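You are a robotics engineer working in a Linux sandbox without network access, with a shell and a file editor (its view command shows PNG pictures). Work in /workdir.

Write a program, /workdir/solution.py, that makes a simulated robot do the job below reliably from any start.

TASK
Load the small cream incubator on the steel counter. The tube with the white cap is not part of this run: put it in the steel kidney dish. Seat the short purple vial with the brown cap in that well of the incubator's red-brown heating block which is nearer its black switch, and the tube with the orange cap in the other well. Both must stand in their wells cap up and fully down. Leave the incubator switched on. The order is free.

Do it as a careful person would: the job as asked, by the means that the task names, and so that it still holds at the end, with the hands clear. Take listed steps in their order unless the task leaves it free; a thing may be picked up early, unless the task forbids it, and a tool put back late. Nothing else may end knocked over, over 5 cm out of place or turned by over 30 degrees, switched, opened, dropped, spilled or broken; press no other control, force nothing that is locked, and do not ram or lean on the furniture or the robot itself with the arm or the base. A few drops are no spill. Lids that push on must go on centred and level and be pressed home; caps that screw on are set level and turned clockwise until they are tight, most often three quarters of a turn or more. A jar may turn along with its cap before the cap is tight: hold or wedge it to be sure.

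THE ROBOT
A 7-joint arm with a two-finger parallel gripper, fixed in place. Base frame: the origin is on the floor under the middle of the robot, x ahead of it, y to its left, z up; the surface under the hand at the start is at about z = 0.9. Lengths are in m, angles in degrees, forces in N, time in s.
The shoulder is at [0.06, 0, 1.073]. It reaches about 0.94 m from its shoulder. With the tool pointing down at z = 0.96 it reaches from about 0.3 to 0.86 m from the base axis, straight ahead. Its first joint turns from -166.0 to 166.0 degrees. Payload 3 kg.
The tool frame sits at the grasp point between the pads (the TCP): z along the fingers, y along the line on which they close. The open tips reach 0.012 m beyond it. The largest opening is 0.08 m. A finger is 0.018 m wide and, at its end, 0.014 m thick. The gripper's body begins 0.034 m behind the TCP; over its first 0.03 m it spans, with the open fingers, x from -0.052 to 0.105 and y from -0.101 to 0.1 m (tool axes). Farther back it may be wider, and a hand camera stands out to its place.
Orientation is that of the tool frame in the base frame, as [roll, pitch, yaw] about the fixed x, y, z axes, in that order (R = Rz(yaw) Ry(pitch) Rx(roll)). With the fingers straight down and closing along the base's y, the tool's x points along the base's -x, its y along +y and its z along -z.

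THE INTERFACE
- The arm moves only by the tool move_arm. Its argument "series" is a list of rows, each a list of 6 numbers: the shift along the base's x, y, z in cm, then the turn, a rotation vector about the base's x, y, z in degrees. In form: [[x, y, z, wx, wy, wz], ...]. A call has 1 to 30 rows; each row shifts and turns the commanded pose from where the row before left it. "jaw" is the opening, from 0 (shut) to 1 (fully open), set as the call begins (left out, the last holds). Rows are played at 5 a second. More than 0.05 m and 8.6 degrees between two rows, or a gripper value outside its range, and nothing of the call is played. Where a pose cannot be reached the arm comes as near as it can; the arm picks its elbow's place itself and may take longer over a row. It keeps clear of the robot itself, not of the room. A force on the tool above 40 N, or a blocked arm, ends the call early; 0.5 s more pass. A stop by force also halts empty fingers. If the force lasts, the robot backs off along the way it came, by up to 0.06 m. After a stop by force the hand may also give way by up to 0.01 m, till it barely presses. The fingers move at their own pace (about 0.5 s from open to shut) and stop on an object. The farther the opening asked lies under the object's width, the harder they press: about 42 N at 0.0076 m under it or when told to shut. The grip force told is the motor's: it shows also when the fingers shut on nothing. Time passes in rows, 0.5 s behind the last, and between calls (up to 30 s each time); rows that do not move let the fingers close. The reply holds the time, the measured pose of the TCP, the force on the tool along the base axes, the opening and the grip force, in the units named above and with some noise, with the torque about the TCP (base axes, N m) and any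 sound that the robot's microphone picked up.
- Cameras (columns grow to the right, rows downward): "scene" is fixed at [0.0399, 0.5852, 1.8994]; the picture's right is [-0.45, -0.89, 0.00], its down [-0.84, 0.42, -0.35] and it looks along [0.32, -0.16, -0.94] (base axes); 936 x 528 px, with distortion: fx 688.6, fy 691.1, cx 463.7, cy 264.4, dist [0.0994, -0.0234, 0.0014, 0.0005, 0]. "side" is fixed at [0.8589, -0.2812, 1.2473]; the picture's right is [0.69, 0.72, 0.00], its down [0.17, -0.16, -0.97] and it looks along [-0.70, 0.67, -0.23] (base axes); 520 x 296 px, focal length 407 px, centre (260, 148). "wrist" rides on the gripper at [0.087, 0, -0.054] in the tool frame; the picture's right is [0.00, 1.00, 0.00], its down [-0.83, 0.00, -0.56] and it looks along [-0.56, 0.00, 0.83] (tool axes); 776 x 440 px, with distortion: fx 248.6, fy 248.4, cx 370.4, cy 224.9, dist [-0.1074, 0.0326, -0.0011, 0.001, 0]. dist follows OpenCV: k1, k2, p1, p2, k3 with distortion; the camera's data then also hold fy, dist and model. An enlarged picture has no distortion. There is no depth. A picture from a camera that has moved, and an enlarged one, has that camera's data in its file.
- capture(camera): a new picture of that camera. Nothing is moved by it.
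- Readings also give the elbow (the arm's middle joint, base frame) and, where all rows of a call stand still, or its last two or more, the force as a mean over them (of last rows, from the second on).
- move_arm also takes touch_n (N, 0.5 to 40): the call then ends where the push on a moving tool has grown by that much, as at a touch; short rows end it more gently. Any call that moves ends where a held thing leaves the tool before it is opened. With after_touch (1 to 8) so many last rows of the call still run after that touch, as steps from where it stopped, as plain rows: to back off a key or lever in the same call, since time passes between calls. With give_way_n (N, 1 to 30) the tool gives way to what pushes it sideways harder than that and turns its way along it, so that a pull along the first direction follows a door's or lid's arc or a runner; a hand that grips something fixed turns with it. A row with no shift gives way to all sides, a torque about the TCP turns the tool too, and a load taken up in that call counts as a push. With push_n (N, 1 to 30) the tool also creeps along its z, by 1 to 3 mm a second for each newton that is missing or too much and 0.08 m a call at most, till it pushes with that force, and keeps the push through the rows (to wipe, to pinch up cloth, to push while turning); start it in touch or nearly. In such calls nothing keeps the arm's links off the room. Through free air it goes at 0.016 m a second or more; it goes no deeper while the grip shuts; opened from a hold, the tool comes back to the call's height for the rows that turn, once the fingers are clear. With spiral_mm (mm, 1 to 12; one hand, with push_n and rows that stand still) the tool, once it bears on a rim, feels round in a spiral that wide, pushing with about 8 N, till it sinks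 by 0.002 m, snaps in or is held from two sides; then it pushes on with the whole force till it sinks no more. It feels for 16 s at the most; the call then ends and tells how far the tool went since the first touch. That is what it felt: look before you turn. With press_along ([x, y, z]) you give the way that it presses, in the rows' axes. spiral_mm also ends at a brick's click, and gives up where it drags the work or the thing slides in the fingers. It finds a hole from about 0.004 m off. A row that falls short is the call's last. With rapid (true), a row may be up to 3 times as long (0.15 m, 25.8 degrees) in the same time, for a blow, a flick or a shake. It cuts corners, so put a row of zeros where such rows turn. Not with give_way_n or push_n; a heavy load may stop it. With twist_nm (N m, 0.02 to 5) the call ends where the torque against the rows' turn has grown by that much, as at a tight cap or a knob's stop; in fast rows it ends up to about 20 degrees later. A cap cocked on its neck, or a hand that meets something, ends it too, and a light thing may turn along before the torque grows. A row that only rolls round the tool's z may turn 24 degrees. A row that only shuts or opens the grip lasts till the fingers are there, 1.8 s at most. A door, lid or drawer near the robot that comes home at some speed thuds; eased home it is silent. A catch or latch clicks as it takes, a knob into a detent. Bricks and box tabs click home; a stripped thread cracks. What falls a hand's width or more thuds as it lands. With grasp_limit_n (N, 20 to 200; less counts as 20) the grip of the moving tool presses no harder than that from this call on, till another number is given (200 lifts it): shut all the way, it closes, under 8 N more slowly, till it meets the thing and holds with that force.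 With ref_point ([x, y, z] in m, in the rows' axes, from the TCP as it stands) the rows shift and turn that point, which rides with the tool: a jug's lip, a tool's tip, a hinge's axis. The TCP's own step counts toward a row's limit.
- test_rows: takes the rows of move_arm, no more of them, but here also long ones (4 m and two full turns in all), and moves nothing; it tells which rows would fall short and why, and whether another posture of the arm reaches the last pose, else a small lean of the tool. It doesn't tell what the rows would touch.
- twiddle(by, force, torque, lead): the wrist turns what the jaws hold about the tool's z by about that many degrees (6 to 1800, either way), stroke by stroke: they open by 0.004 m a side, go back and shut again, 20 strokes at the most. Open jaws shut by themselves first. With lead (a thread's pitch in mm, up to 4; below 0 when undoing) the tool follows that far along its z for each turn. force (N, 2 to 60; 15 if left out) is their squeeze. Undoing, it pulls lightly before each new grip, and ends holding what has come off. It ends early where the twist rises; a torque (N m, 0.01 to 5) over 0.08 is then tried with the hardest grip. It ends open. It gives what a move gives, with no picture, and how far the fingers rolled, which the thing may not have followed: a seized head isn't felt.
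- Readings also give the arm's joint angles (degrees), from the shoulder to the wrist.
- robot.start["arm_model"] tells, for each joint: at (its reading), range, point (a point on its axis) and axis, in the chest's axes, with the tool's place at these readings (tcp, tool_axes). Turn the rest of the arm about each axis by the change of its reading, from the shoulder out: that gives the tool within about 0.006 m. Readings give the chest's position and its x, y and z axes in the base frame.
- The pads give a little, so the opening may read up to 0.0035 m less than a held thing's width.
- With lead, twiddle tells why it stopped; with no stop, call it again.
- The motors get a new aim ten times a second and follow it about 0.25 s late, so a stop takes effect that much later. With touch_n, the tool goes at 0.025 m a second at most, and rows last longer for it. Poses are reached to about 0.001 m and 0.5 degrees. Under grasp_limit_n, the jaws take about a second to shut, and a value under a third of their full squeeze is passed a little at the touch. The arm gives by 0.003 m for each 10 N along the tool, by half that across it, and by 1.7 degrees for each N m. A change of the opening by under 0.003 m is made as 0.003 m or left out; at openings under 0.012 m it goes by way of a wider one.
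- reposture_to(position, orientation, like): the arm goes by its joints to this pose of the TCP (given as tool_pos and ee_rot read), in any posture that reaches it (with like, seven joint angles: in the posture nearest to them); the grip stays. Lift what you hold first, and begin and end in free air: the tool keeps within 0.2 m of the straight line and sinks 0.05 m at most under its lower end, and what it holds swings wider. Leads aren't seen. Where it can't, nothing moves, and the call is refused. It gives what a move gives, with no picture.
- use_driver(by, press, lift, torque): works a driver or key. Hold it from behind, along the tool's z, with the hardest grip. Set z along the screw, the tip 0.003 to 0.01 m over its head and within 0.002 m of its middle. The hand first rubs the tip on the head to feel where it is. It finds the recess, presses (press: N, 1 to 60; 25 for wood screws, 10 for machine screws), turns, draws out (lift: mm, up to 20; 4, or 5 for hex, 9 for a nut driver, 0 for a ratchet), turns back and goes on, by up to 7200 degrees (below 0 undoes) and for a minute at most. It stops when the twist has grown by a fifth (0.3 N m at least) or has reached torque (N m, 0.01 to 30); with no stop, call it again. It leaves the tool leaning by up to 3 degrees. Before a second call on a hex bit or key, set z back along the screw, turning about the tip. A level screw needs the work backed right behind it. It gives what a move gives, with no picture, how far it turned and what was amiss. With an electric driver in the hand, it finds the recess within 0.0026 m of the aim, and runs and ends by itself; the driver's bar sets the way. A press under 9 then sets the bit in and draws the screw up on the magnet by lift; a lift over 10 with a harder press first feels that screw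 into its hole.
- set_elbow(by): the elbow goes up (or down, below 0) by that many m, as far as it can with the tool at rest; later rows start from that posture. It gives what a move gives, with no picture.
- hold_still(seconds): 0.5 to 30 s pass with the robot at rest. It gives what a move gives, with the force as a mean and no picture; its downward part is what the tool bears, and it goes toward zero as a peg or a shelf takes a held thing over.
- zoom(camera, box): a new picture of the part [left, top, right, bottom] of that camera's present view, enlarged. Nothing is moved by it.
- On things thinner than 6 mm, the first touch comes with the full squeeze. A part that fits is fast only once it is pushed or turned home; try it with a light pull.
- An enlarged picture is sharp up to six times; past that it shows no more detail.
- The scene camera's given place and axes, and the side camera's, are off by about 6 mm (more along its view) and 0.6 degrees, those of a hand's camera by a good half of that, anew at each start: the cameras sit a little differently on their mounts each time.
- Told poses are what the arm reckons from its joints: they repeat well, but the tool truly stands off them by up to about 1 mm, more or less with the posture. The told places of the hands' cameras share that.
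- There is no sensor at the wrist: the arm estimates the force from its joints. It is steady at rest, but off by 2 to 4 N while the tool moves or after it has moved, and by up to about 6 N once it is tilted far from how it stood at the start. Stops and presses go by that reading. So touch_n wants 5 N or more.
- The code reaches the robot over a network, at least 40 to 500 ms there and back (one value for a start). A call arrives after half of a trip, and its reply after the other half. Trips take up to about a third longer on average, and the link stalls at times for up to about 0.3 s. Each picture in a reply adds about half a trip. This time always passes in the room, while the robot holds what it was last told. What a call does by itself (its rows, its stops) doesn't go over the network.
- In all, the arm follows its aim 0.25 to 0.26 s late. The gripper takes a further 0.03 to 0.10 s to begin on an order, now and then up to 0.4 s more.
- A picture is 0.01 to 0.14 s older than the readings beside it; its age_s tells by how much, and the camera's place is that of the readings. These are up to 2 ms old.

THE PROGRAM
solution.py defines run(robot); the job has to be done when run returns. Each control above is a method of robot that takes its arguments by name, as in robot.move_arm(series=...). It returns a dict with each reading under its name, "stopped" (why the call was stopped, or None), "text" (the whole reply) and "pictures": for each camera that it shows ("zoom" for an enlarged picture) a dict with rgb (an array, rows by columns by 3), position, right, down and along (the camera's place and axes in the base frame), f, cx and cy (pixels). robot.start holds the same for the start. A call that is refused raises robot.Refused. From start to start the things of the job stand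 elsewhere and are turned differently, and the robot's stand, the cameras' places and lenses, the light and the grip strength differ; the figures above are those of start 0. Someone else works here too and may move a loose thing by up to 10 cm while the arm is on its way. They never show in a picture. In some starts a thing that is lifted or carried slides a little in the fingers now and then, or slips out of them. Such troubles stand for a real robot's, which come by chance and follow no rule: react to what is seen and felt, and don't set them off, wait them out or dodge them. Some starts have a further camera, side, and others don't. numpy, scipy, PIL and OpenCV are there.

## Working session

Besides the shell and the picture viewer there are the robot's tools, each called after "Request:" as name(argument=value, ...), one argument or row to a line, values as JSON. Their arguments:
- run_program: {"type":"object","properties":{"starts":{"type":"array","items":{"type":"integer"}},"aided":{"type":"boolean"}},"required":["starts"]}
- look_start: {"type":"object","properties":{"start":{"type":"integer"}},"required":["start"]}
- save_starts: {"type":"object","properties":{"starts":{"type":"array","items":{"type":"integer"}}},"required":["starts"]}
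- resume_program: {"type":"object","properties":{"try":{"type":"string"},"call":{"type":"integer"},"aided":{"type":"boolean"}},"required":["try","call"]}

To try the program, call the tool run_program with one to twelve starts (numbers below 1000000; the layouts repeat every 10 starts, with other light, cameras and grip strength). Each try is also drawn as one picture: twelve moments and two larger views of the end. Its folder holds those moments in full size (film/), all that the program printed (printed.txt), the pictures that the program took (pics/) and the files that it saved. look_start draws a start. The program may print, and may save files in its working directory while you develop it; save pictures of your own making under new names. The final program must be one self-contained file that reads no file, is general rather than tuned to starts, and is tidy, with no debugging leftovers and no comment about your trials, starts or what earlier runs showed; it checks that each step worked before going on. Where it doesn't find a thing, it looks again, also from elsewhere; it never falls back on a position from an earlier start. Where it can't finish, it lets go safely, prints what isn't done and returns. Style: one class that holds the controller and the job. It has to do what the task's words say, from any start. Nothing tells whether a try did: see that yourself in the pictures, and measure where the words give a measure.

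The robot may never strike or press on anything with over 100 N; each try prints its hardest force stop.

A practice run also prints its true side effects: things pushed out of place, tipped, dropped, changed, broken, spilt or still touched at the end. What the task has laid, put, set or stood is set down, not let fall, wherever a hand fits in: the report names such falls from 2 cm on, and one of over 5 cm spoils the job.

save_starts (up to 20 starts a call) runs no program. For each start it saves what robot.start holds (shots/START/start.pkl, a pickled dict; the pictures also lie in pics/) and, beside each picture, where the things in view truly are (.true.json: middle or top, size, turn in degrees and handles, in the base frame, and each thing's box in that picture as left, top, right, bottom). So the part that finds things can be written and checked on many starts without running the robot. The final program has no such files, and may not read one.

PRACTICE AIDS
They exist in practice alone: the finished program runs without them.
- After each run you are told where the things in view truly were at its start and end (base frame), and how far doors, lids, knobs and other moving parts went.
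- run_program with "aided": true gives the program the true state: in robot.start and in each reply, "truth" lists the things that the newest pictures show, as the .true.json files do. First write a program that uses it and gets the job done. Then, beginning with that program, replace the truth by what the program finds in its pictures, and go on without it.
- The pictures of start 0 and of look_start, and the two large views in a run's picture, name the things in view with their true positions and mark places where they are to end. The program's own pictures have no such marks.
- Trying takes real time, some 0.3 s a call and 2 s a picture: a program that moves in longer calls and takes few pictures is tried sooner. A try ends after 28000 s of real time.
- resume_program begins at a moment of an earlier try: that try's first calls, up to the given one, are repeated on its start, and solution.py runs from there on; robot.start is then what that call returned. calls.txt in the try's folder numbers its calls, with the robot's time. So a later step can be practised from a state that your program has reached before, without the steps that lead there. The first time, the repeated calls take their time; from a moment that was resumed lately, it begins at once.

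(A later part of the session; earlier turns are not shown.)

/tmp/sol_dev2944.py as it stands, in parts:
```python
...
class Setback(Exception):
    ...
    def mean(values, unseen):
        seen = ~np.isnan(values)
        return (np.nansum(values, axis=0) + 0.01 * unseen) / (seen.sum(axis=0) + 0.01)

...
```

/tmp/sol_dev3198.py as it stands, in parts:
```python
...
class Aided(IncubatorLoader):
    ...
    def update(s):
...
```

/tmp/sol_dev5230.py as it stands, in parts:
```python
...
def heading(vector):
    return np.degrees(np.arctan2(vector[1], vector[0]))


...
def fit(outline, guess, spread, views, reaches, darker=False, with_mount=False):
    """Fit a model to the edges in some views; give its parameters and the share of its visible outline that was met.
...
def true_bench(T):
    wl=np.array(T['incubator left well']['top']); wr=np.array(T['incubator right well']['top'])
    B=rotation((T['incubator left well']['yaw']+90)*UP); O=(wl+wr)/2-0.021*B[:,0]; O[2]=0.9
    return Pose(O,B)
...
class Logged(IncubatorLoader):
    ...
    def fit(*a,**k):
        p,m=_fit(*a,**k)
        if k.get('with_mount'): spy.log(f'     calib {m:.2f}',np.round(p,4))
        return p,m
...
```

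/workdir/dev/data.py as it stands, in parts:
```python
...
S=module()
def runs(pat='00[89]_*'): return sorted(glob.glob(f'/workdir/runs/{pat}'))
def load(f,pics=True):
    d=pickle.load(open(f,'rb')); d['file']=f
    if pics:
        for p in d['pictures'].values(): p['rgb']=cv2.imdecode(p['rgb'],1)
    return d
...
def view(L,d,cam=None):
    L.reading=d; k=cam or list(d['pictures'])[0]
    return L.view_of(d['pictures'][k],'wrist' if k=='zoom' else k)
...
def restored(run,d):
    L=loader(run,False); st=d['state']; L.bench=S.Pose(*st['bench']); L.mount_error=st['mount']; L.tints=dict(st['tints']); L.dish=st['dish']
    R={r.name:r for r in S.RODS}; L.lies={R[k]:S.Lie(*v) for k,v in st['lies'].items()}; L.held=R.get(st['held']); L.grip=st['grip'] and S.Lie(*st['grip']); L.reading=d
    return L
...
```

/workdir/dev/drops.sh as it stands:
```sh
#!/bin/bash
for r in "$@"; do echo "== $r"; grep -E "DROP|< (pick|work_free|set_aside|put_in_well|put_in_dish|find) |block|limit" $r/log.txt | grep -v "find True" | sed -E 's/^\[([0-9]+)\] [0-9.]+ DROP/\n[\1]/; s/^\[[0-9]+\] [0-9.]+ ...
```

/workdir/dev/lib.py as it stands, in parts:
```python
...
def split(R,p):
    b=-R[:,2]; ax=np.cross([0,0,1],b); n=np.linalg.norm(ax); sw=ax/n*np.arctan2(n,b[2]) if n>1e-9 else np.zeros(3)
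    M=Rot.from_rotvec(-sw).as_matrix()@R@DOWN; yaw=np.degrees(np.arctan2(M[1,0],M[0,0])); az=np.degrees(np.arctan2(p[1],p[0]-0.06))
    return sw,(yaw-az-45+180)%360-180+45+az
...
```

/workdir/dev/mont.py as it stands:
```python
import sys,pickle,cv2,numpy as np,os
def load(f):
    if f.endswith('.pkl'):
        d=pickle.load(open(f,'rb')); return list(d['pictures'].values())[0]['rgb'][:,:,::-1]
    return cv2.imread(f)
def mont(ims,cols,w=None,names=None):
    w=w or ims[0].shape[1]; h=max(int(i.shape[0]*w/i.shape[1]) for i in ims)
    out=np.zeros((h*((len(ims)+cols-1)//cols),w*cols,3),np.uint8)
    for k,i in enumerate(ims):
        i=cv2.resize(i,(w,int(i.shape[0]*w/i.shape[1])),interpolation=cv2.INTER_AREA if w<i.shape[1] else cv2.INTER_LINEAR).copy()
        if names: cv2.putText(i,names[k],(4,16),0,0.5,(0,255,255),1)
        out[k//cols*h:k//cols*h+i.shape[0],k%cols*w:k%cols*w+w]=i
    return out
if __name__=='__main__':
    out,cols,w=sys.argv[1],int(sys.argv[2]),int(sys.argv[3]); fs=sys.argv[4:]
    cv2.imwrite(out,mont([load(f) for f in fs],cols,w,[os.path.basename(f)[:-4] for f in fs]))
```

Request:
run_program(
  starts=[60,62,65,67],
  aided=true,
)

```text
start 60: the program ran to its end; ended at 1856 s after 2088 calls; force stops 4, the hardest at 52 N; side effects: counterweight tube was let fall 5 cm into its place; picture: runs/019_start60/film.png
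truly, at the start (base frame, m): counterweight tube middle [0.283, 0.672, 0.956], turned -135.0 degrees; kidney dish middle [0.391, 0.233, 0.921], turned 178.0 degrees; spore test vial middle [0.298, 0.53, 0.926], turned 121.0 degrees; incubator left well top [0.269, 0.694, 0.92], turned -45.0 degrees; cell fluid tube middle [0.141, 0.438, 0.908], turned -45.0 degrees; incubator right well top [0.312, 0.651, 0.92], turned -45.0 degrees; incubator switch middle [0.217, 0.669, 0.953], turned to -12.0 degrees (shut -12.0, open 12.0); sealer arm middle [0.614, 0.517, 1.048], turned to -24.0 degrees (shut -24.0, open 0.0); autoclave program dial middle [-0.032, 0.654, 1.155], turned to 0.0 degrees (shut 0.0, open 140.0)
truly, at the end (base frame, m): counterweight tube middle [0.4, 0.269, 0.912], turned -88.0 degrees; kidney dish middle [0.396, 0.251, 0.921], turned 178.0 degrees; spore test vial middle [0.185, 0.512, 0.926], turned -23.0 degrees; incubator left well top [0.258, 0.695, 0.92], turned -41.0 degrees; cell fluid tube middle [0.194, 0.463, 0.908], turned 135.0 degrees; incubator right well top [0.303, 0.655, 0.92], turned -41.0 degrees; incubator switch middle [0.207, 0.667, 0.953], turned to -12.0 degrees (shut -12.0, open 12.0); spore incubator middle [0.267, 0.659, 0.924], turned -41.0 degrees; autoclave switch middle [-0.02, 0.649, 0.971], turned to 12.0 degrees (shut -12.0, open 12.0); indicator drawer middle [0.269, 0.524, 0.689], slid to 0.0 (shut 0.0, open 0.46); autoclave program dial middle [-0.032, 0.654, 1.155], turned to 0.0 degrees (shut 0.0, open 140.0); heat sealer middle [0.539, 0.483, 0.95], turned -45.0 degrees; autoclave lock lever middle [-0.114, 0.704, 1.115], turned to 0.0 degrees (shut 0.0, open 90.0); sealer arm middle [0.614, 0.517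, 1.048], turned to -24.0 degrees (shut -24.0, open 0.0); spore incubator cord middle [0.422, 0.834, 0.928]
truly, parts that move: incubator switch turns from -12 (shut) to 12 (open) degrees: -12 at the start, -12 to -12 on the way, -12 at the end; sealer arm turns from -24 (shut) to 0 (open) degrees: -24 at the start, -24 to -24 on the way, -24 at the end; autoclave program dial turns from 0 (shut) to 140 (open) degrees: 0 at the start, 0 to 0 on the way, 0 at the end; autoclave lock lever turns from 0 (shut) to 90 (open) degrees: 0 at the start, 0 to 0 on the way, 0 at the end; indicator drawer slides from 0 (shut) to 460 (open) mm: 0 at the start, 0 to 0 on the way, 0 at the end; dryer door turns from 0 (shut) to 105 (open) degrees: 0 at the start, 0 to 0 on the way, 0 at the end; sealing time slider slides from 0 (shut) to 24 (open) mm: 12 at the start, 12 to 12 on the way, 12 at the end; autoclave stop key slides from 0 (shut) to 3 (open) mm: -0 at the start, -0 to -0 on the way, -0 at the end
Setback: the tube with the white cap slipped out of the fingers
Setback: the fingers met something above the tube with the white cap
Setback: the fingers met something above the tube with the white cap
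Setback: the fingers met something above the tube with the white cap
Setback: the fingers met something above the tube with the white cap
Setback: the fingers met something above the purple vial
Setback: stopped in row 3: the force on the tool passed its limit at 40 N (the readings are from after the stop); the commanded pose is now the measured one
Setback: stopped in row 3: the force on the tool passed its limit at 52 N (the readings are from after the stop); the commanded pose is now the measured one
Setback: stopped in row 3: the force on the tool passed its limit at 40 N (the readings are from after the stop); the commanded pose is now the measured one
Setback: stopped in row 19: the force on the tool passed its limit at 40 N (the readings are from after the stop); the commanded pose is now the measured one

start 62: the program ran to its end; ended at 1749 s after 1424 calls; force stops 1, the hardest at 40 N; side effects: counterweight tube was let fall 4 cm into its place; picture: runs/019_start62/film.png
truly, at the start (base frame, m): counterweight tube middle [0.626, 0.375, 0.956], turned -180.0 degrees; kidney dish middle [0.397, 0.074, 0.921], turned -11.0 degrees; spore test vial middle [0.34, 0.197, 0.926], turned 93.0 degrees; incubator left well top [0.631, 0.4, 0.92], turned -90.0 degrees; cell fluid tube middle [0.36, 0.31, 0.908], turned -90.0 degrees; incubator right well top [0.631, 0.34, 0.92], turned -90.0 degrees; incubator switch middle [0.576, 0.42, 0.953], turned to -12.0 degrees (shut -12.0, open 12.0); autoclave program dial middle [0.389, 0.585, 1.155], turned to 0.0 degrees (shut 0.0, open 140.0); autoclave start key middle [0.396, 0.573, 1.065], slid to -0.0 (shut 0.0, open 0.003); autoclave stop key middle [0.396, 0.573, 1.03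], slid to -0.0 (shut 0.0, open 0.003); autoclave lock lever middle [0.367, 0.678, 1.115], turned to 0.0 degrees (shut 0.0, open 90.0); autoclave switch middle [0.395, 0.573, 0.971], turned to 12.0 degrees (shut -12.0, open 12.0); spore incubator middle [0.61, 0.37, 0.924], turned -90.0 degrees; autoclave door middle [0.394, 0.823, 1.09], turned to 0.0 degrees (shut 0.0, open 105.0)
truly, at the end (base frame, m): counterweight tube middle [0.394, 0.057, 0.912], turned 80.0 degrees; kidney dish middle [0.397, 0.073, 0.921], turned -11.0 degrees; spore test vial middle [0.443, 0.33, 0.926], turned -22.0 degrees; incubator left well top [0.64, 0.413, 0.92], turned -96.0 degrees; cell fluid tube middle [0.643, 0.272, 0.908], turned -116.0 degrees; incubator right well top [0.634, 0.354, 0.92], turned -96.0 degrees; incubator switch middle [0.588, 0.439, 0.953], turned to -12.0 degrees (shut -12.0, open 12.0); sealing time slider middle [0.738, 0.22, 1.008], slid to 0.012 (shut 0.0, open 0.024); spore incubator middle [0.616, 0.386, 0.924], turned -96.0 degrees; heat sealer middle [0.673, 0.06, 0.95], turned -90.0 degrees; sealer arm middle [0.75, 0.031, 1.048], turned to -24.0 degrees (shut -24.0, open 0.0); spore incubator cord middle [0.845, 0.388, 0.928]; spore incubator plug middle [0.938, 0.37, 1.07], turned -90.0 degrees; autoclave start key middle [0.396, 0.573, 1.065], slid to -0.0 (shut 0.0, open 0.003); autoclave stop key middle [0.396, 0.573, 1.03], slid to -0.0 (shut 0.0, open 0.003); autoclave plug middle [0.938, 0.47, 1.07], turned -90.0 degrees
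truly, parts that move: incubator switch turns from -12 (shut) to 12 (open) degrees: -12 at the start, -12 to -12 on the way, -12 at the end; autoclave program dial turns from 0 (shut) to 140 (open) degrees: 0 at the start, 0 to 0 on the way, 0 at the end; autoclave start key slides from 0 (shut) to 3 (open) mm: -0 at the start, -0 to -0 on the way, -0 at the end; autoclave stop key slides from 0 (shut) to 3 (open) mm: -0 at the start, -0 to -0 on the way, -0 at the end; autoclave lock lever turns from 0 (shut) to 90 (open) degrees: 0 at the start, 0 to 0 on the way, 0 at the end; autoclave switch turns from -12 (shut) to 12 (open) degrees: 12 at the start, 12 to 12 on the way, 12 at the end; autoclave door turns from 0 (shut) to 105 (open) degrees: 0 at the start, 0 to 0 on the way, 0 at the end; sealing time slider slides from 0 (shut) to 24 (open) mm: 12 at the start, 12 to 12 on the way, 12 at the end
Setback: the tube with the white cap slipped out of the fingers
Setback: the tube with the white cap slipped out of the fingers
Setback: stopped in row 3: the force on the tool passed its limit at 40 N (the readings are from after the stop); the commanded pose is now the measured one

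start 65: the program ran to its end; ended at 373 s after 291 calls; force stops 0; side effects: cyto b was dropped, not set down; counterweight tube was let fall 5 cm into its place; picture: runs/019_start65/film.png
truly, at the start (base frame, m): counterweight tube middle [0.626, 0.325, 0.956], turned -180.0 degrees; kidney dish middle [0.407, -0.06, 0.921], turned 54.0 degrees; spore test vial middle [0.373, 0.353, 0.926], turned 125.0 degrees; incubator left well top [0.631, 0.35, 0.92], turned -90.0 degrees; cell fluid tube middle [0.36, 0.26, 0.908], turned -90.0 degrees; incubator right well top [0.631, 0.29, 0.92], turned -90.0 degrees; incubator switch middle [0.576, 0.37, 0.953], turned to -12.0 degrees (shut -12.0, open 12.0); sealer arm middle [0.75, -0.019, 1.048], turned to -24.0 degrees (shut -24.0, open 0.0); sealing time slider middle [0.738, 0.17, 1.008], slid to 0.012 (shut 0.0, open 0.024)
truly, at the end (base frame, m): counterweight tube middle [0.417, -0.063, 0.912], turned -38.0 degrees; kidney dish middle [0.404, -0.054, 0.921], turned 52.0 degrees; spore test vial middle [0.734, 0.279, 0.907], turned 91.0 degrees; incubator left well top [0.631, 0.35, 0.92], turned -90.0 degrees; cell fluid tube middle [0.648, 0.431, 0.908], turned 102.0 degrees; incubator right well top [0.631, 0.29, 0.92], turned -90.0 degrees; incubator switch middle [0.576, 0.37, 0.953], turned to -12.0 degrees (shut -12.0, open 12.0); spore incubator middle [0.61, 0.32, 0.924], turned -90.0 degrees; autoclave program dial middle [0.389, 0.535, 1.155], turned to 0.0 degrees (shut 0.0, open 140.0); sealing time slider middle [0.738, 0.17, 1.008], slid to 0.012 (shut 0.0, open 0.024); spore incubator cord middle [0.84, 0.336, 0.928]; autoclave lock lever middle [0.367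, 0.628, 1.115], turned to 0.0 degrees (shut 0.0, open 90.0); autoclave cord middle [0.909, 0.442, 0.946]; autoclave plug middle [0.938, 0.42, 1.07], turned -90.0 degrees; spore incubator plug middle [0.938, 0.32, 1.07], turned -90.0 degrees; heat sealer middle [0.673, 0.01, 0.95], turned -90.0 degrees
truly, parts that move: incubator switch turns from -12 (shut) to 12 (open) degrees: -12 at the start, -12 to -12 on the way, -12 at the end; sealer arm turns from -24 (shut) to 0 (open) degrees: -24 at the start, -24 to -24 on the way, -24 at the end; sealing time slider slides from 0 (shut) to 24 (open) mm: 12 at the start, 12 to 12 on the way, 12 at the end; autoclave program dial turns from 0 (shut) to 140 (open) degrees: 0 at the start, 0 to 0 on the way, 0 at the end; autoclave start key slides from 0 (shut) to 3 (open) mm: -0 at the start, -0 to -0 on the way, -0 at the end; autoclave stop key slides from 0 (shut) to 3 (open) mm: -0 at the start, -0 to -0 on the way, -0 at the end; autoclave switch turns from -12 (shut) to 12 (open) degrees: 12 at the start, 12 to 12 on the way, 12 at the end; dryer door turns from 0 (shut) to 105 (open) degrees: 0 at the start, 0 to 0 on the way, 0 at the end
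Setback: the tube with the white cap slipped out of the fingers
Setback: the tube with the white cap slipped out of the fingers
Setback: the tube with the orange cap is no longer where it was

start 67: the program ran to its end; ended at 397 s after 312 calls; force stops 0; side effects: cyto b was dropped, not set down; counterweight tube was let fall 5 cm into its place; picture: runs/019_start67/film.png
truly, at the start (base frame, m): counterweight tube middle [0.676, 0.325, 0.956], turned -180.0 degrees; kidney dish middle [0.454, 0.093, 0.921], turned 105.0 degrees; spore test vial middle [0.451, 0.36, 0.926], turned 132.0 degrees; incubator left well top [0.681, 0.35, 0.92], turned -90.0 degrees; cell fluid tube middle [0.41, 0.26, 0.908], turned -90.0 degrees; incubator right well top [0.681, 0.29, 0.92], turned -90.0 degrees; incubator switch middle [0.626, 0.37, 0.953], turned to -12.0 degrees (shut -12.0, open 12.0); autoclave program dial middle [0.439, 0.535, 1.155], turned to 0.0 degrees (shut 0.0, open 140.0); autoclave start key middle [0.446, 0.523, 1.065], slid to -0.0 (shut 0.0, open 0.003); autoclave stop key middle [0.446, 0.523, 1.03], slid to -0.0 (shut 0.0, open 0.003); autoclave lock lever middle [0.417, 0.628, 1.115], turned to 0.0 degrees (shut 0.0, open 90.0); autoclave switch middle [0.445, 0.523, 0.971], turned to 12.0 degrees (shut -12.0, open 12.0); spore incubator middle [0.66, 0.32, 0.924], turned -90.0 degrees; sealing time slider middle [0.788, 0.17, 1.008], slid to 0.012 (shut 0.0, open 0.024)
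truly, at the end (base frame, m): counterweight tube middle [0.478, 0.096, 0.912], turned -165.0 degrees; kidney dish middle [0.462, 0.094, 0.921], turned 106.0 degrees; spore test vial middle [0.782, 0.25, 0.907], turned 97.0 degrees; incubator left well top [0.656, 0.337, 0.92], turned -102.0 degrees; cell fluid tube middle [0.65, 0.414, 0.908], turned 36.0 degrees; incubator right well top [0.644, 0.279, 0.92], turned -102.0 degrees; incubator switch middle [0.608, 0.369, 0.953], turned to -12.0 degrees (shut -12.0, open 12.0); sealer arm middle [0.8, -0.019, 1.048], turned to -24.0 degrees (shut -24.0, open 0.0); sealing time slider middle [0.788, 0.17, 1.008], slid to 0.012 (shut 0.0, open 0.024); heat sealer middle [0.723, 0.01, 0.95], turned -90.0 degrees; spore incubator middle [0.63, 0.313, 0.924], turned -102.0 degrees
truly, parts that move: incubator switch turns from -12 (shut) to 12 (open) degrees: -12 at the start, -12 to -12 on the way, -12 at the end; autoclave program dial turns from 0 (shut) to 140 (open) degrees: 0 at the start, 0 to 0 on the way, 0 at the end; autoclave start key slides from 0 (shut) to 3 (open) mm: -0 at the start, -0 to -0 on the way, -0 at the end; autoclave stop key slides from 0 (shut) to 3 (open) mm: -0 at the start, -0 to -0 on the way, -0 at the end; autoclave lock lever turns from 0 (shut) to 90 (open) degrees: 0 at the start, 0 to 0 on the way, 0 at the end; autoclave switch turns from -12 (shut) to 12 (open) degrees: 12 at the start, 12 to 12 on the way, 12 at the end; sealing time slider slides from 0 (shut) to 24 (open) mm: 12 at the start, 12 to 12 on the way, 12 at the end; sealer arm turns from -24 (shut) to 0 (open) degrees: -24 at the start, -24 to -24 on the way, -24 at the end
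Setback: the tube with the white cap slipped out of the fingers
Setback: the tube with the white cap slipped out of the fingers
```

```bash
cd /workdir && dev/drops.sh runs/019_*
```

```text
== runs/019_start60
pick+ 
[61] white from [-208, -372, 75] -> foot [-172, -396, 15] az 136 tilt 90 
[126] white result+ pick+ 
[146] brown from [-38, -99, 81] -> foot [-23, -99, 10] az 13 tilt 90 pick- work_free+ pick+ 
[179] brown from [-16, -87, 86] -> foot [-35, -81, 10] az -1 tilt 90 pick- work_free+ pick+ 
[213] brown from [46, -2, 79] -> foot [100, 29, 10] az -93 tilt 75 pick+ 
[245] brown from [99, 0, 74] -> foot [122, -48, 10] az 61 tilt 90 pick- work_free+ pick+ put_in_well- set_aside [302] 364.8 move_arm 3 {'touch_n': 8} [-158.  -158.8   17.5] [179   0 -45] gap 0.036 q [-2, 5, 62, 145, -128, 18, -42] stopped in row 3: the force o
[1266] result- pick+ 
[1291] orange from [60, -19, 108] -> foot [189, 3, 11] az -172 tilt 90 pick+ 
[1314] orange from [-19, -84, 78] -> foot [-21, -142, 11] az -18 tilt 90 pick+ 
[1334] orange from [-35, -58, 83] -> foot [-62, -160, 11] az 125 tilt 90 pick+ put_in_well- set_aside pick+ put_in_well- [1447] 1429.4 move_arm 19 {'touch_n': 6} [-207.4  -79.7   17.8] [180   0 -45] gap 0.0159 q [-27, 1, 101, 148, -113, 23, -44] stopped in row
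[2088] result- 
== runs/019_start62
pick+ 
[52] white from [-206, -311, 72] -> foot [-232, -305, 13] az -11 tilt 90 pick+ 
[78] white from [-218, -312, 75] -> foot [-258, -304, 13] az -11 tilt 90 pick+ put_in_dish+ 
[111] white result+ pick+ 
[131] brown from [20, -99, 84] -> foot [92, -112, 8] az 169 tilt 90 pick- work_free+ pick- work_free+ pick+ 
[178] brown from [2, -85, 84] -> foot [-34, -93, 8] az -84 tilt 90 pick+ 
[200] brown from [-40, -98, 74] -> foot [3, -118, 8] az 143 tilt 90 pick+ 
[221] brown from [-46, -114, 76] -> foot [-42, -72, 8] az -39 tilt 90 [232] 340.5 move_arm 3 {'touch_n': 8} [ -7.6 -98.6  14.2] [111   0   0] gap 0.04 q [8, 22, 19, 114, -10, 45, -78] stopped in row 3: the force on the tool passed its limit at   pick+ put_in_w
[1350] result- pick+ 
[1373] orange from [-54, -73, 112] -> foot [56, -105, 9] az -177 tilt 90 pick- work_free+ pick+ 
[1409] orange from [26, -88, 88] -> foot [57, -109, 9] az 155 tilt 90 pick- work_free+ pick- work_free- 
[1424] FAILED foot [69, -116, 9] az 154 tilt 90 
== runs/019_start65
pick+ 
[61] white from [-192, -387, 73] -> foot [-174, -358, 13] az -135 tilt 90 pick+ 
[89] white from [-183, -379, 84] -> foot [-168, -339, 13] az -120 tilt 90 pick+ put_in_dish+ 
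[129] white result+ pick+ 
[151] brown from [82, -47, 106] -> foot [107, -41, 8] az 2 tilt 90 pick- work_free+ pick- work_free+ pick- work_free+ pick- work_free+ pick- work_free- 
[215] FAILED foot [98, -42, 8] az 1 tilt 90 pick+ pick+ 
[264] orange from [93, 40, 78] -> foot [91, 100, 9] az -68 tilt 90 pick+ 
[284] orange from [-33, 46, 90] -> foot [-1, 102, 9] az 12 tilt 90 pick- work_free- 
[291] FAILED foot [-1, 102, 9] az 12 tilt 90 
== runs/019_start67
pick+ 
[55] white from [-188, -224, 73] -> foot [-176, -262, 12] az 105 tilt 90 pick+ 
[82] white from [-189, -225, 75] -> foot [-172, -268, 12] az 102 tilt 90 pick+ put_in_dish+ 
[126] white result+ pick+ 
[147] brown from [8, -95, 105] -> foot [50, -104, 7] az 7 tilt 90 pick- work_free+ pick- work_free- 
[162] FAILED foot [97, -72, 7] az 7 tilt 90 pick+ pick+ 
[208] orange from [-90, 16, 81] -> foot [-135, 41, 8] az 169 tilt 90 pick+ 
[232] orange from [-5, 34, 97] -> foot [-34, 127, 8] az -54 tilt 90 find- 
[312] FAILED foot [-34, 127, 8] az -54 tilt 90 
```

```bash
cd /workdir/dev && cat > inc.py <<'EOF'
from data import *
for run in runs(sys.argv[1]):
    log=open(run+'/log.txt').read().splitlines(); last=None; prev=0
    for f in sorted(glob.glob(run+'/p[0-9]*.pkl'),key=lambda f:int(f.split('/p')[-1][:-4]))[1:]:
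        d=load(f,False)
        if not {'incubator left well','incubator right well'}<=d['fresh']: continue
        B=S.true_bench(d['truth']); i=[k for k,l in enumerate(log) if 'pic '+f.split('/')[-1][:-4]+' ' in l][0]
        if last is not None and (np.linalg.norm(B.position-last.position)>.0016 or abs(S.heading(B.axes[:,0])-S.heading(last.axes[:,0]))>1):
            print(run[-7:],'moved',((B.position-last.position)@last.axes*1000).round(),round(S.heading(B.axes[:,0])-S.heading(last.axes[:,0])))
            for l in log[prev:i]:
                if any(k in l for k in('touch_n','push_n',"'jaw'",'> work','> pick')): print('    ',l.split(' q [')[0][:130],l.split(']')[-1][:30])
        last=B; prev=i
EOF
python inc.py '019_*' | head -50
```

```text
start60 moved [-4.  5.  0.] 3
     [234] 284.2 move_arm 3 {'touch_n': 8} [104.4   8.5  15.4] [29  0  0] gap 0.0396   
     [235] 286.0 move_arm 2 {'jaw': 0.0} [104.7   6.8  15.1] [29  1  0] gap 0.0144   
start60 moved [-1.  2.  0.] 1
     [242] 293.2 move_arm 2 {'jaw': 0.4} [101.1   3.8  73.2] [120   0 -10] gap 0.0321   
start62 moved [1. 3. 0.] -1
     [212] 312.8 move_arm 4 {'touch_n': 8} [  -3.1 -113.1   13.9] [112   0   0] gap 0.04   
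     [213] 314.8 move_arm 2 {'jaw': 0.0} [  -4.  -113.5   13.4] [112   0   0] gap 0.0139   
start62 moved [ 5. 12.  0.] -5
     [242] 354.1 move_arm 3 {'touch_n': 8} [ -6.5 -98.6  14. ] [112   0   0] gap 0.04   
     [243] 355.8 move_arm 2 {'jaw': 0.0} [ -6.9 -99.7  14. ] [111   0  -1] gap 0.0139   
start67 moved [-35.  -8.   0.] -12
     [151] 175.8 > pick spore test vial  175.8 > pick spore test vial
     [151] 175.8 > work_free spore test vial  175.8 > work_free spore test 
     [152] 180.0 move_arm 2 {'jaw': 0.0} [-17.7 -96.  167.1] [ 30   5 -14] gap 0.0   
     [157] 186.0 move_arm 12 {'touch_n': 6} [  49.7 -104.7   24.7] [  0   0 -25] gap 0.0   
     [158] 189.4 move_arm 14 {'push_n': 5} [ -24.1 -113.5   22.2] [ -1   1 -25] gap 0.0   
start67 moved [4. 1. 0.] 0
     [205] 248.4 move_arm 2 {'jaw': 0.4} [-84.7  18.1  80.3] [  0   0 -10] gap 0.0326   
```

```bash
cd /workdir/dev && cat > wf.py <<'EOF'
import sys,glob,re
for run in sorted(glob.glob('/workdir/runs/'+sys.argv[1])):
    log=open(run+'/log.txt').read().splitlines()
    for i,l in enumerate(log):
        if '> work_free' in l:
            cap='brown' if 'vial' in l else 'orange' if 'cell' in l else 'white'
            m=lambda ls:next((x.split('match')[1].split('err')[0] for x in ls if 'match '+cap in x),'')
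            j=next(k for k in range(i,len(log)) if '< work_free' in log[k])
            print(run[-7:],l.split()[0],m(log[i::-1]),'=>',m(log[j:]))
            for x in log[i:j]:
                if 'touch_n' in x or 'push_n' in x: print('      ',x.split('move_arm')[1].split(' gap')[0],'TOUCH' if 'stopped' in x else '')
EOF
python wf.py '019_*'; grep -n -B8 "^\[302\]" ../runs/019_start60/log.txt | cut -c1-170 | head -12
```

```text
start60 [150]  brown 0.88 foot [-22, -100, 7] az 12 tilt 90  =>  brown 0.97 foot [-80, -110, 7] az 12 tilt 90 
        12 {'touch_n': 6} [  4.3 -99.8  29.4] [0 0 0] TOUCH
        14 {'push_n': 5} [ -73.5 -116.9   29.3] [0 0 0] 
start60 [183]  brown 0.96 foot [-34, -80, 7] az -0 tilt 90  =>  brown 0.98 foot [-97, -81, 7] az 0 tilt 90 
        11 {'touch_n': 6} [ 48.7 -86.6  16.6] [90  0  0] 
        30 {'touch_n': 6} [-23.9 -86.1  16.2] [90  0  0] 
        3 {'touch_n': 6} [-30.5 -86.   16.7] [90  0  0] 
start60 [249]  brown 0.94 foot [148, -1, 7] az -118 tilt 90  =>  brown 0.84 foot [136, -2, 7] az -116 tilt 90 
        10 {'touch_n': 6} [177.8   0.   18.5] [180   0 -25] 
        12 {'touch_n': 6} [147.6  -1.1  20. ] [180   0 -25] TOUCH
start62 [135]  brown 0.93 foot [41, -101, 7] az -11 tilt 90  =>  brown 0.44 foot [-11, -111, 0] az 137 tilt 0 
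        11 {'touch_n': 6} [  16.7 -119.4   15.4] [0 0 0] 
        8 {'touch_n': 6} [  29.4 -104.    15.9] [0 0 0] 
start62 [150]  brown 0.71 foot [-50, -102, 7] az -10 tilt 90  =>  brown 0.93 foot [-110, -105, 7] az 0 tilt 90 
        10 {'touch_n': 6} [  30.6 -117.8   17.1] [0 0 0] 
        30 {'touch_n': 6} [ -41.5 -102.4   16.6] [0 0 0] 
        3 {'touch_n': 6} [ -48.4 -100.8   16.5] [0 0 0] 
start62 [1377]  orange 0.82 foot [-25, -109, 9] az 3 tilt 91  =>  orange 0.86 foot [-96, -113, 8] az 3 tilt 90 
        12 {'touch_n': 6} [  15.1 -106.6   29. ] [0 0 0] TOUCH
        14 {'push_n': 5} [ -64.2 -111.2   29.1] [0 0 0] 
start62 [1413]  orange 0.89 foot [57, -110, 8] az 155 tilt 90  =>  orange 0.89 foot [68, -116, 8] az 154 tilt 90 
        12 {'touch_n': 6} [ 19.9 -91.5  31. ] [ 90 -15   0] TOUCH
        4 {'push_n': 5} [ 37.5 -99.8  30.6] [ 90 -15   0] 
start62 [1424]  orange 0.89 foot [68, -116, 8] az 154 tilt 90  => 
start65 [155]  brown 0.93 foot [108, -42, 7] az 2 tilt 90  =>  brown 0.99 foot [105, -41, 7] az 2 tilt 90 
        11 {'touch_n': 6} [181.4 -18.4  21. ] [180 -15 -12] 
        8 {'touch_n': 6} [165.  -29.1  21. ] [180 -15 -12] 
start65 [172]  brown 0.99 foot [105, -41, 7] az 2 tilt 90  =>  brown 0.98 foot [103, -41, 7] az 2 tilt 90 
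        10 {'touch_n': 6} [178.6 -17.8  21.4] [180 -15 -12] 
        8 {'touch_n': 6} [162.6 -29.4  21.3] [180 -15 -12] 
start65 [185]  brown 0.98 foot [103, -41, 7] az 2 tilt 90  =>  brown 0.99 foot [101, -41, 7] az 2 tilt 90 
        11 {'touch_n': 6} [177.8 -19.3  20.8] [180 -15 -12] 
        8 {'touch_n': 6} [160.7 -29.7  21.6] [180 -15 -12] 
start65 [198]  brown 0.99 foot [101, -41, 7] az 2 tilt 90  =>  brown 0.99 foot [99, -41, 7] az 1 tilt 90 
        11 {'touch_n': 6} [175.5 -18.6  20.6] [180 -15 -12] 
        9 {'touch_n': 6} [158.1 -29.7  21.1] [180 -15 -12] 
start65 [215]  brown 0.99 foot [99, -41, 7] az 1 tilt 90  =>  brown 0.00 None  0.0s
start65 [291]  orange 0.72 foot [-1, 104, 9] az 12 tilt 90  => 
start67 [151]  brown 0.86 foot [50, -105, 7] az 7 tilt 90  =>  brown 0.87 foot [95, -74, 7] az 7 tilt 90 
        12 {'touch_n': 6} [  49.7 -104.7   24.7] [  0   0 -25] 
        14 {'push_n': 5} [ -24.1 -113.5   22.2] [ -1   1 -25] 
start67 [162]  brown 0.87 foot [95, -74, 7] az 7 tilt 90  =>  brown 0.00 None  0.0s
465-[296] 357.1 move_arm 9 {} [-159.7 -162.6  102.6] [120   1 -35] gap 0.03 q [34, -14, 25, 156, -37, 3, -68]  
466-[297] 359.5 move_arm 9 {} [-158.3 -159.6   70.3] [179   0 -45] gap 0.03 q [-3, -10, 61, 143, -123, 4, -42]  
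467-[299] 360.8 move_arm 2 {'jaw': 0.45} [-158.2 -159.5   70.2] [179   0 -45] gap 0.036 q [-3, -10, 61, 143, -123, 4, -42]  
468-[299] 360.8 > spot spore test vial
469-[300] 360.8    pic p063 zoom spot spore test vial
470-[300] 360.8      match brown 0.91 foot [-112, -159, 7] az 179 tilt 90 err [ 1.9  0.  -2.7] t90 0.2s
471-[300] 360.8 < spot True
472-[301] 361.8 move_arm 1 {} [-157.5 -158.8   70.4] [179  -1 -45] gap 0.036 q [-3, -10, 62, 144, -121, 4, -43]  
473:[302] 364.8 move_arm 3 {'touch_n': 8} [-158.  -158.8   17.5] [179   0 -45] gap 0.036 q [-2, 5, 62, 145, -128, 18, -42] stopped in row 3: the force on the tool passed 
```

```bash
cd /workdir/dev && cat > t10.py <<'EOF'
from data import *
import warnings; warnings.simplefilter('ignore')
def job(run):
    fs=sorted(glob.glob(run+'/p0[01]*.pkl')); ds=[load(f,False) for f in fs]
    m=[d for d in ds if d['tag']=='measure_bench']
    if len(m)<3: return None
    T={}; [T.update(d['truth']) for d in ds[:7]]; B=S.true_bench(T); out=[]
    m=[load(d['file']) for d in m[1:4]]; L=restored(run,m[0]); views=[view(L,d) for d in m]
    for sz in (0.005,0.002,0.001,0.0003):
        p,met=S.fit(S.display_outline,np.zeros(10),[0.01,0.01,sz,2]+[0.0035]*3+[0.3]*3,views,(0.012,0.012,0.008,0.006,0.004,0.003,0.002,0.001,0.001),darker=True,with_mount=True)
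        pos=L.bench.position+L.bench.axes@p[:3]; out.append([*((pos-B.position)@B.axes*1000),S.heading(L.bench.axes[:,0])+p[3]-S.heading(B.axes[:,0]),met])
    return run[-7:],len(m),np.array(out)
import multiprocessing as mp; cv2.setNumThreads(1)
with mp.get_context('fork').Pool(2) as P: rows=[r for r in P.map(job,runs('01[2689]_*')+runs('009_*')) if r]
print(' '.join(f"{r[0][-2:]}:{r[2][0,2]:.1f}" for r in rows))
a=np.array([r[2] for r in rows]); print('mean\n',a.mean(0),'\nstd\n',a.std(0),'\nmax\n',np.abs(a).max(0))
EOF
OMP_NUM_THREADS=1 python t10.py; grep calib ../runs/019_start60/log.txt
```

```text
22:-1.7 23:-3.5 24:0.6 34:-1.0 35:-2.2 36:-1.7 37:-0.5 38:0.3 39:2.5 40:0.3 41:-0.7 42:-1.3 43:-1.8 44:-0.5 45:-1.3 50:-1.0 51:0.4 52:0.4 53:-1.6 56:0.5 59:1.1 60:-2.8 62:-0.6 65:-1.0 67:-0.5
mean
 [[ 0.06 -0.18 -0.7  -0.05  0.92]
 [ 0.08 -0.18 -0.72 -0.06  0.92]
 [ 0.07 -0.19 -0.59 -0.07  0.92]
 [ 0.01 -0.23 -0.15 -0.11  0.92]] 
std
 [[0.46 0.46 1.28 0.2  0.07]
 [0.45 0.45 1.04 0.2  0.07]
 [0.46 0.46 0.8  0.2  0.07]
 [0.48 0.47 0.21 0.21 0.07]] 
max
 [[1.01 1.   3.52 0.41 1.  ]
 [1.02 1.02 3.28 0.41 1.  ]
 [1.04 1.05 2.74 0.4  1.  ]
 [1.12 1.16 0.8  0.47 1.  ]]
[16] 16.1      calib 0.92 [ 2.0000e-04  9.0000e-04 -2.8000e-03  1.0158e+00 -4.0000e-04 -2.6000e-03
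```

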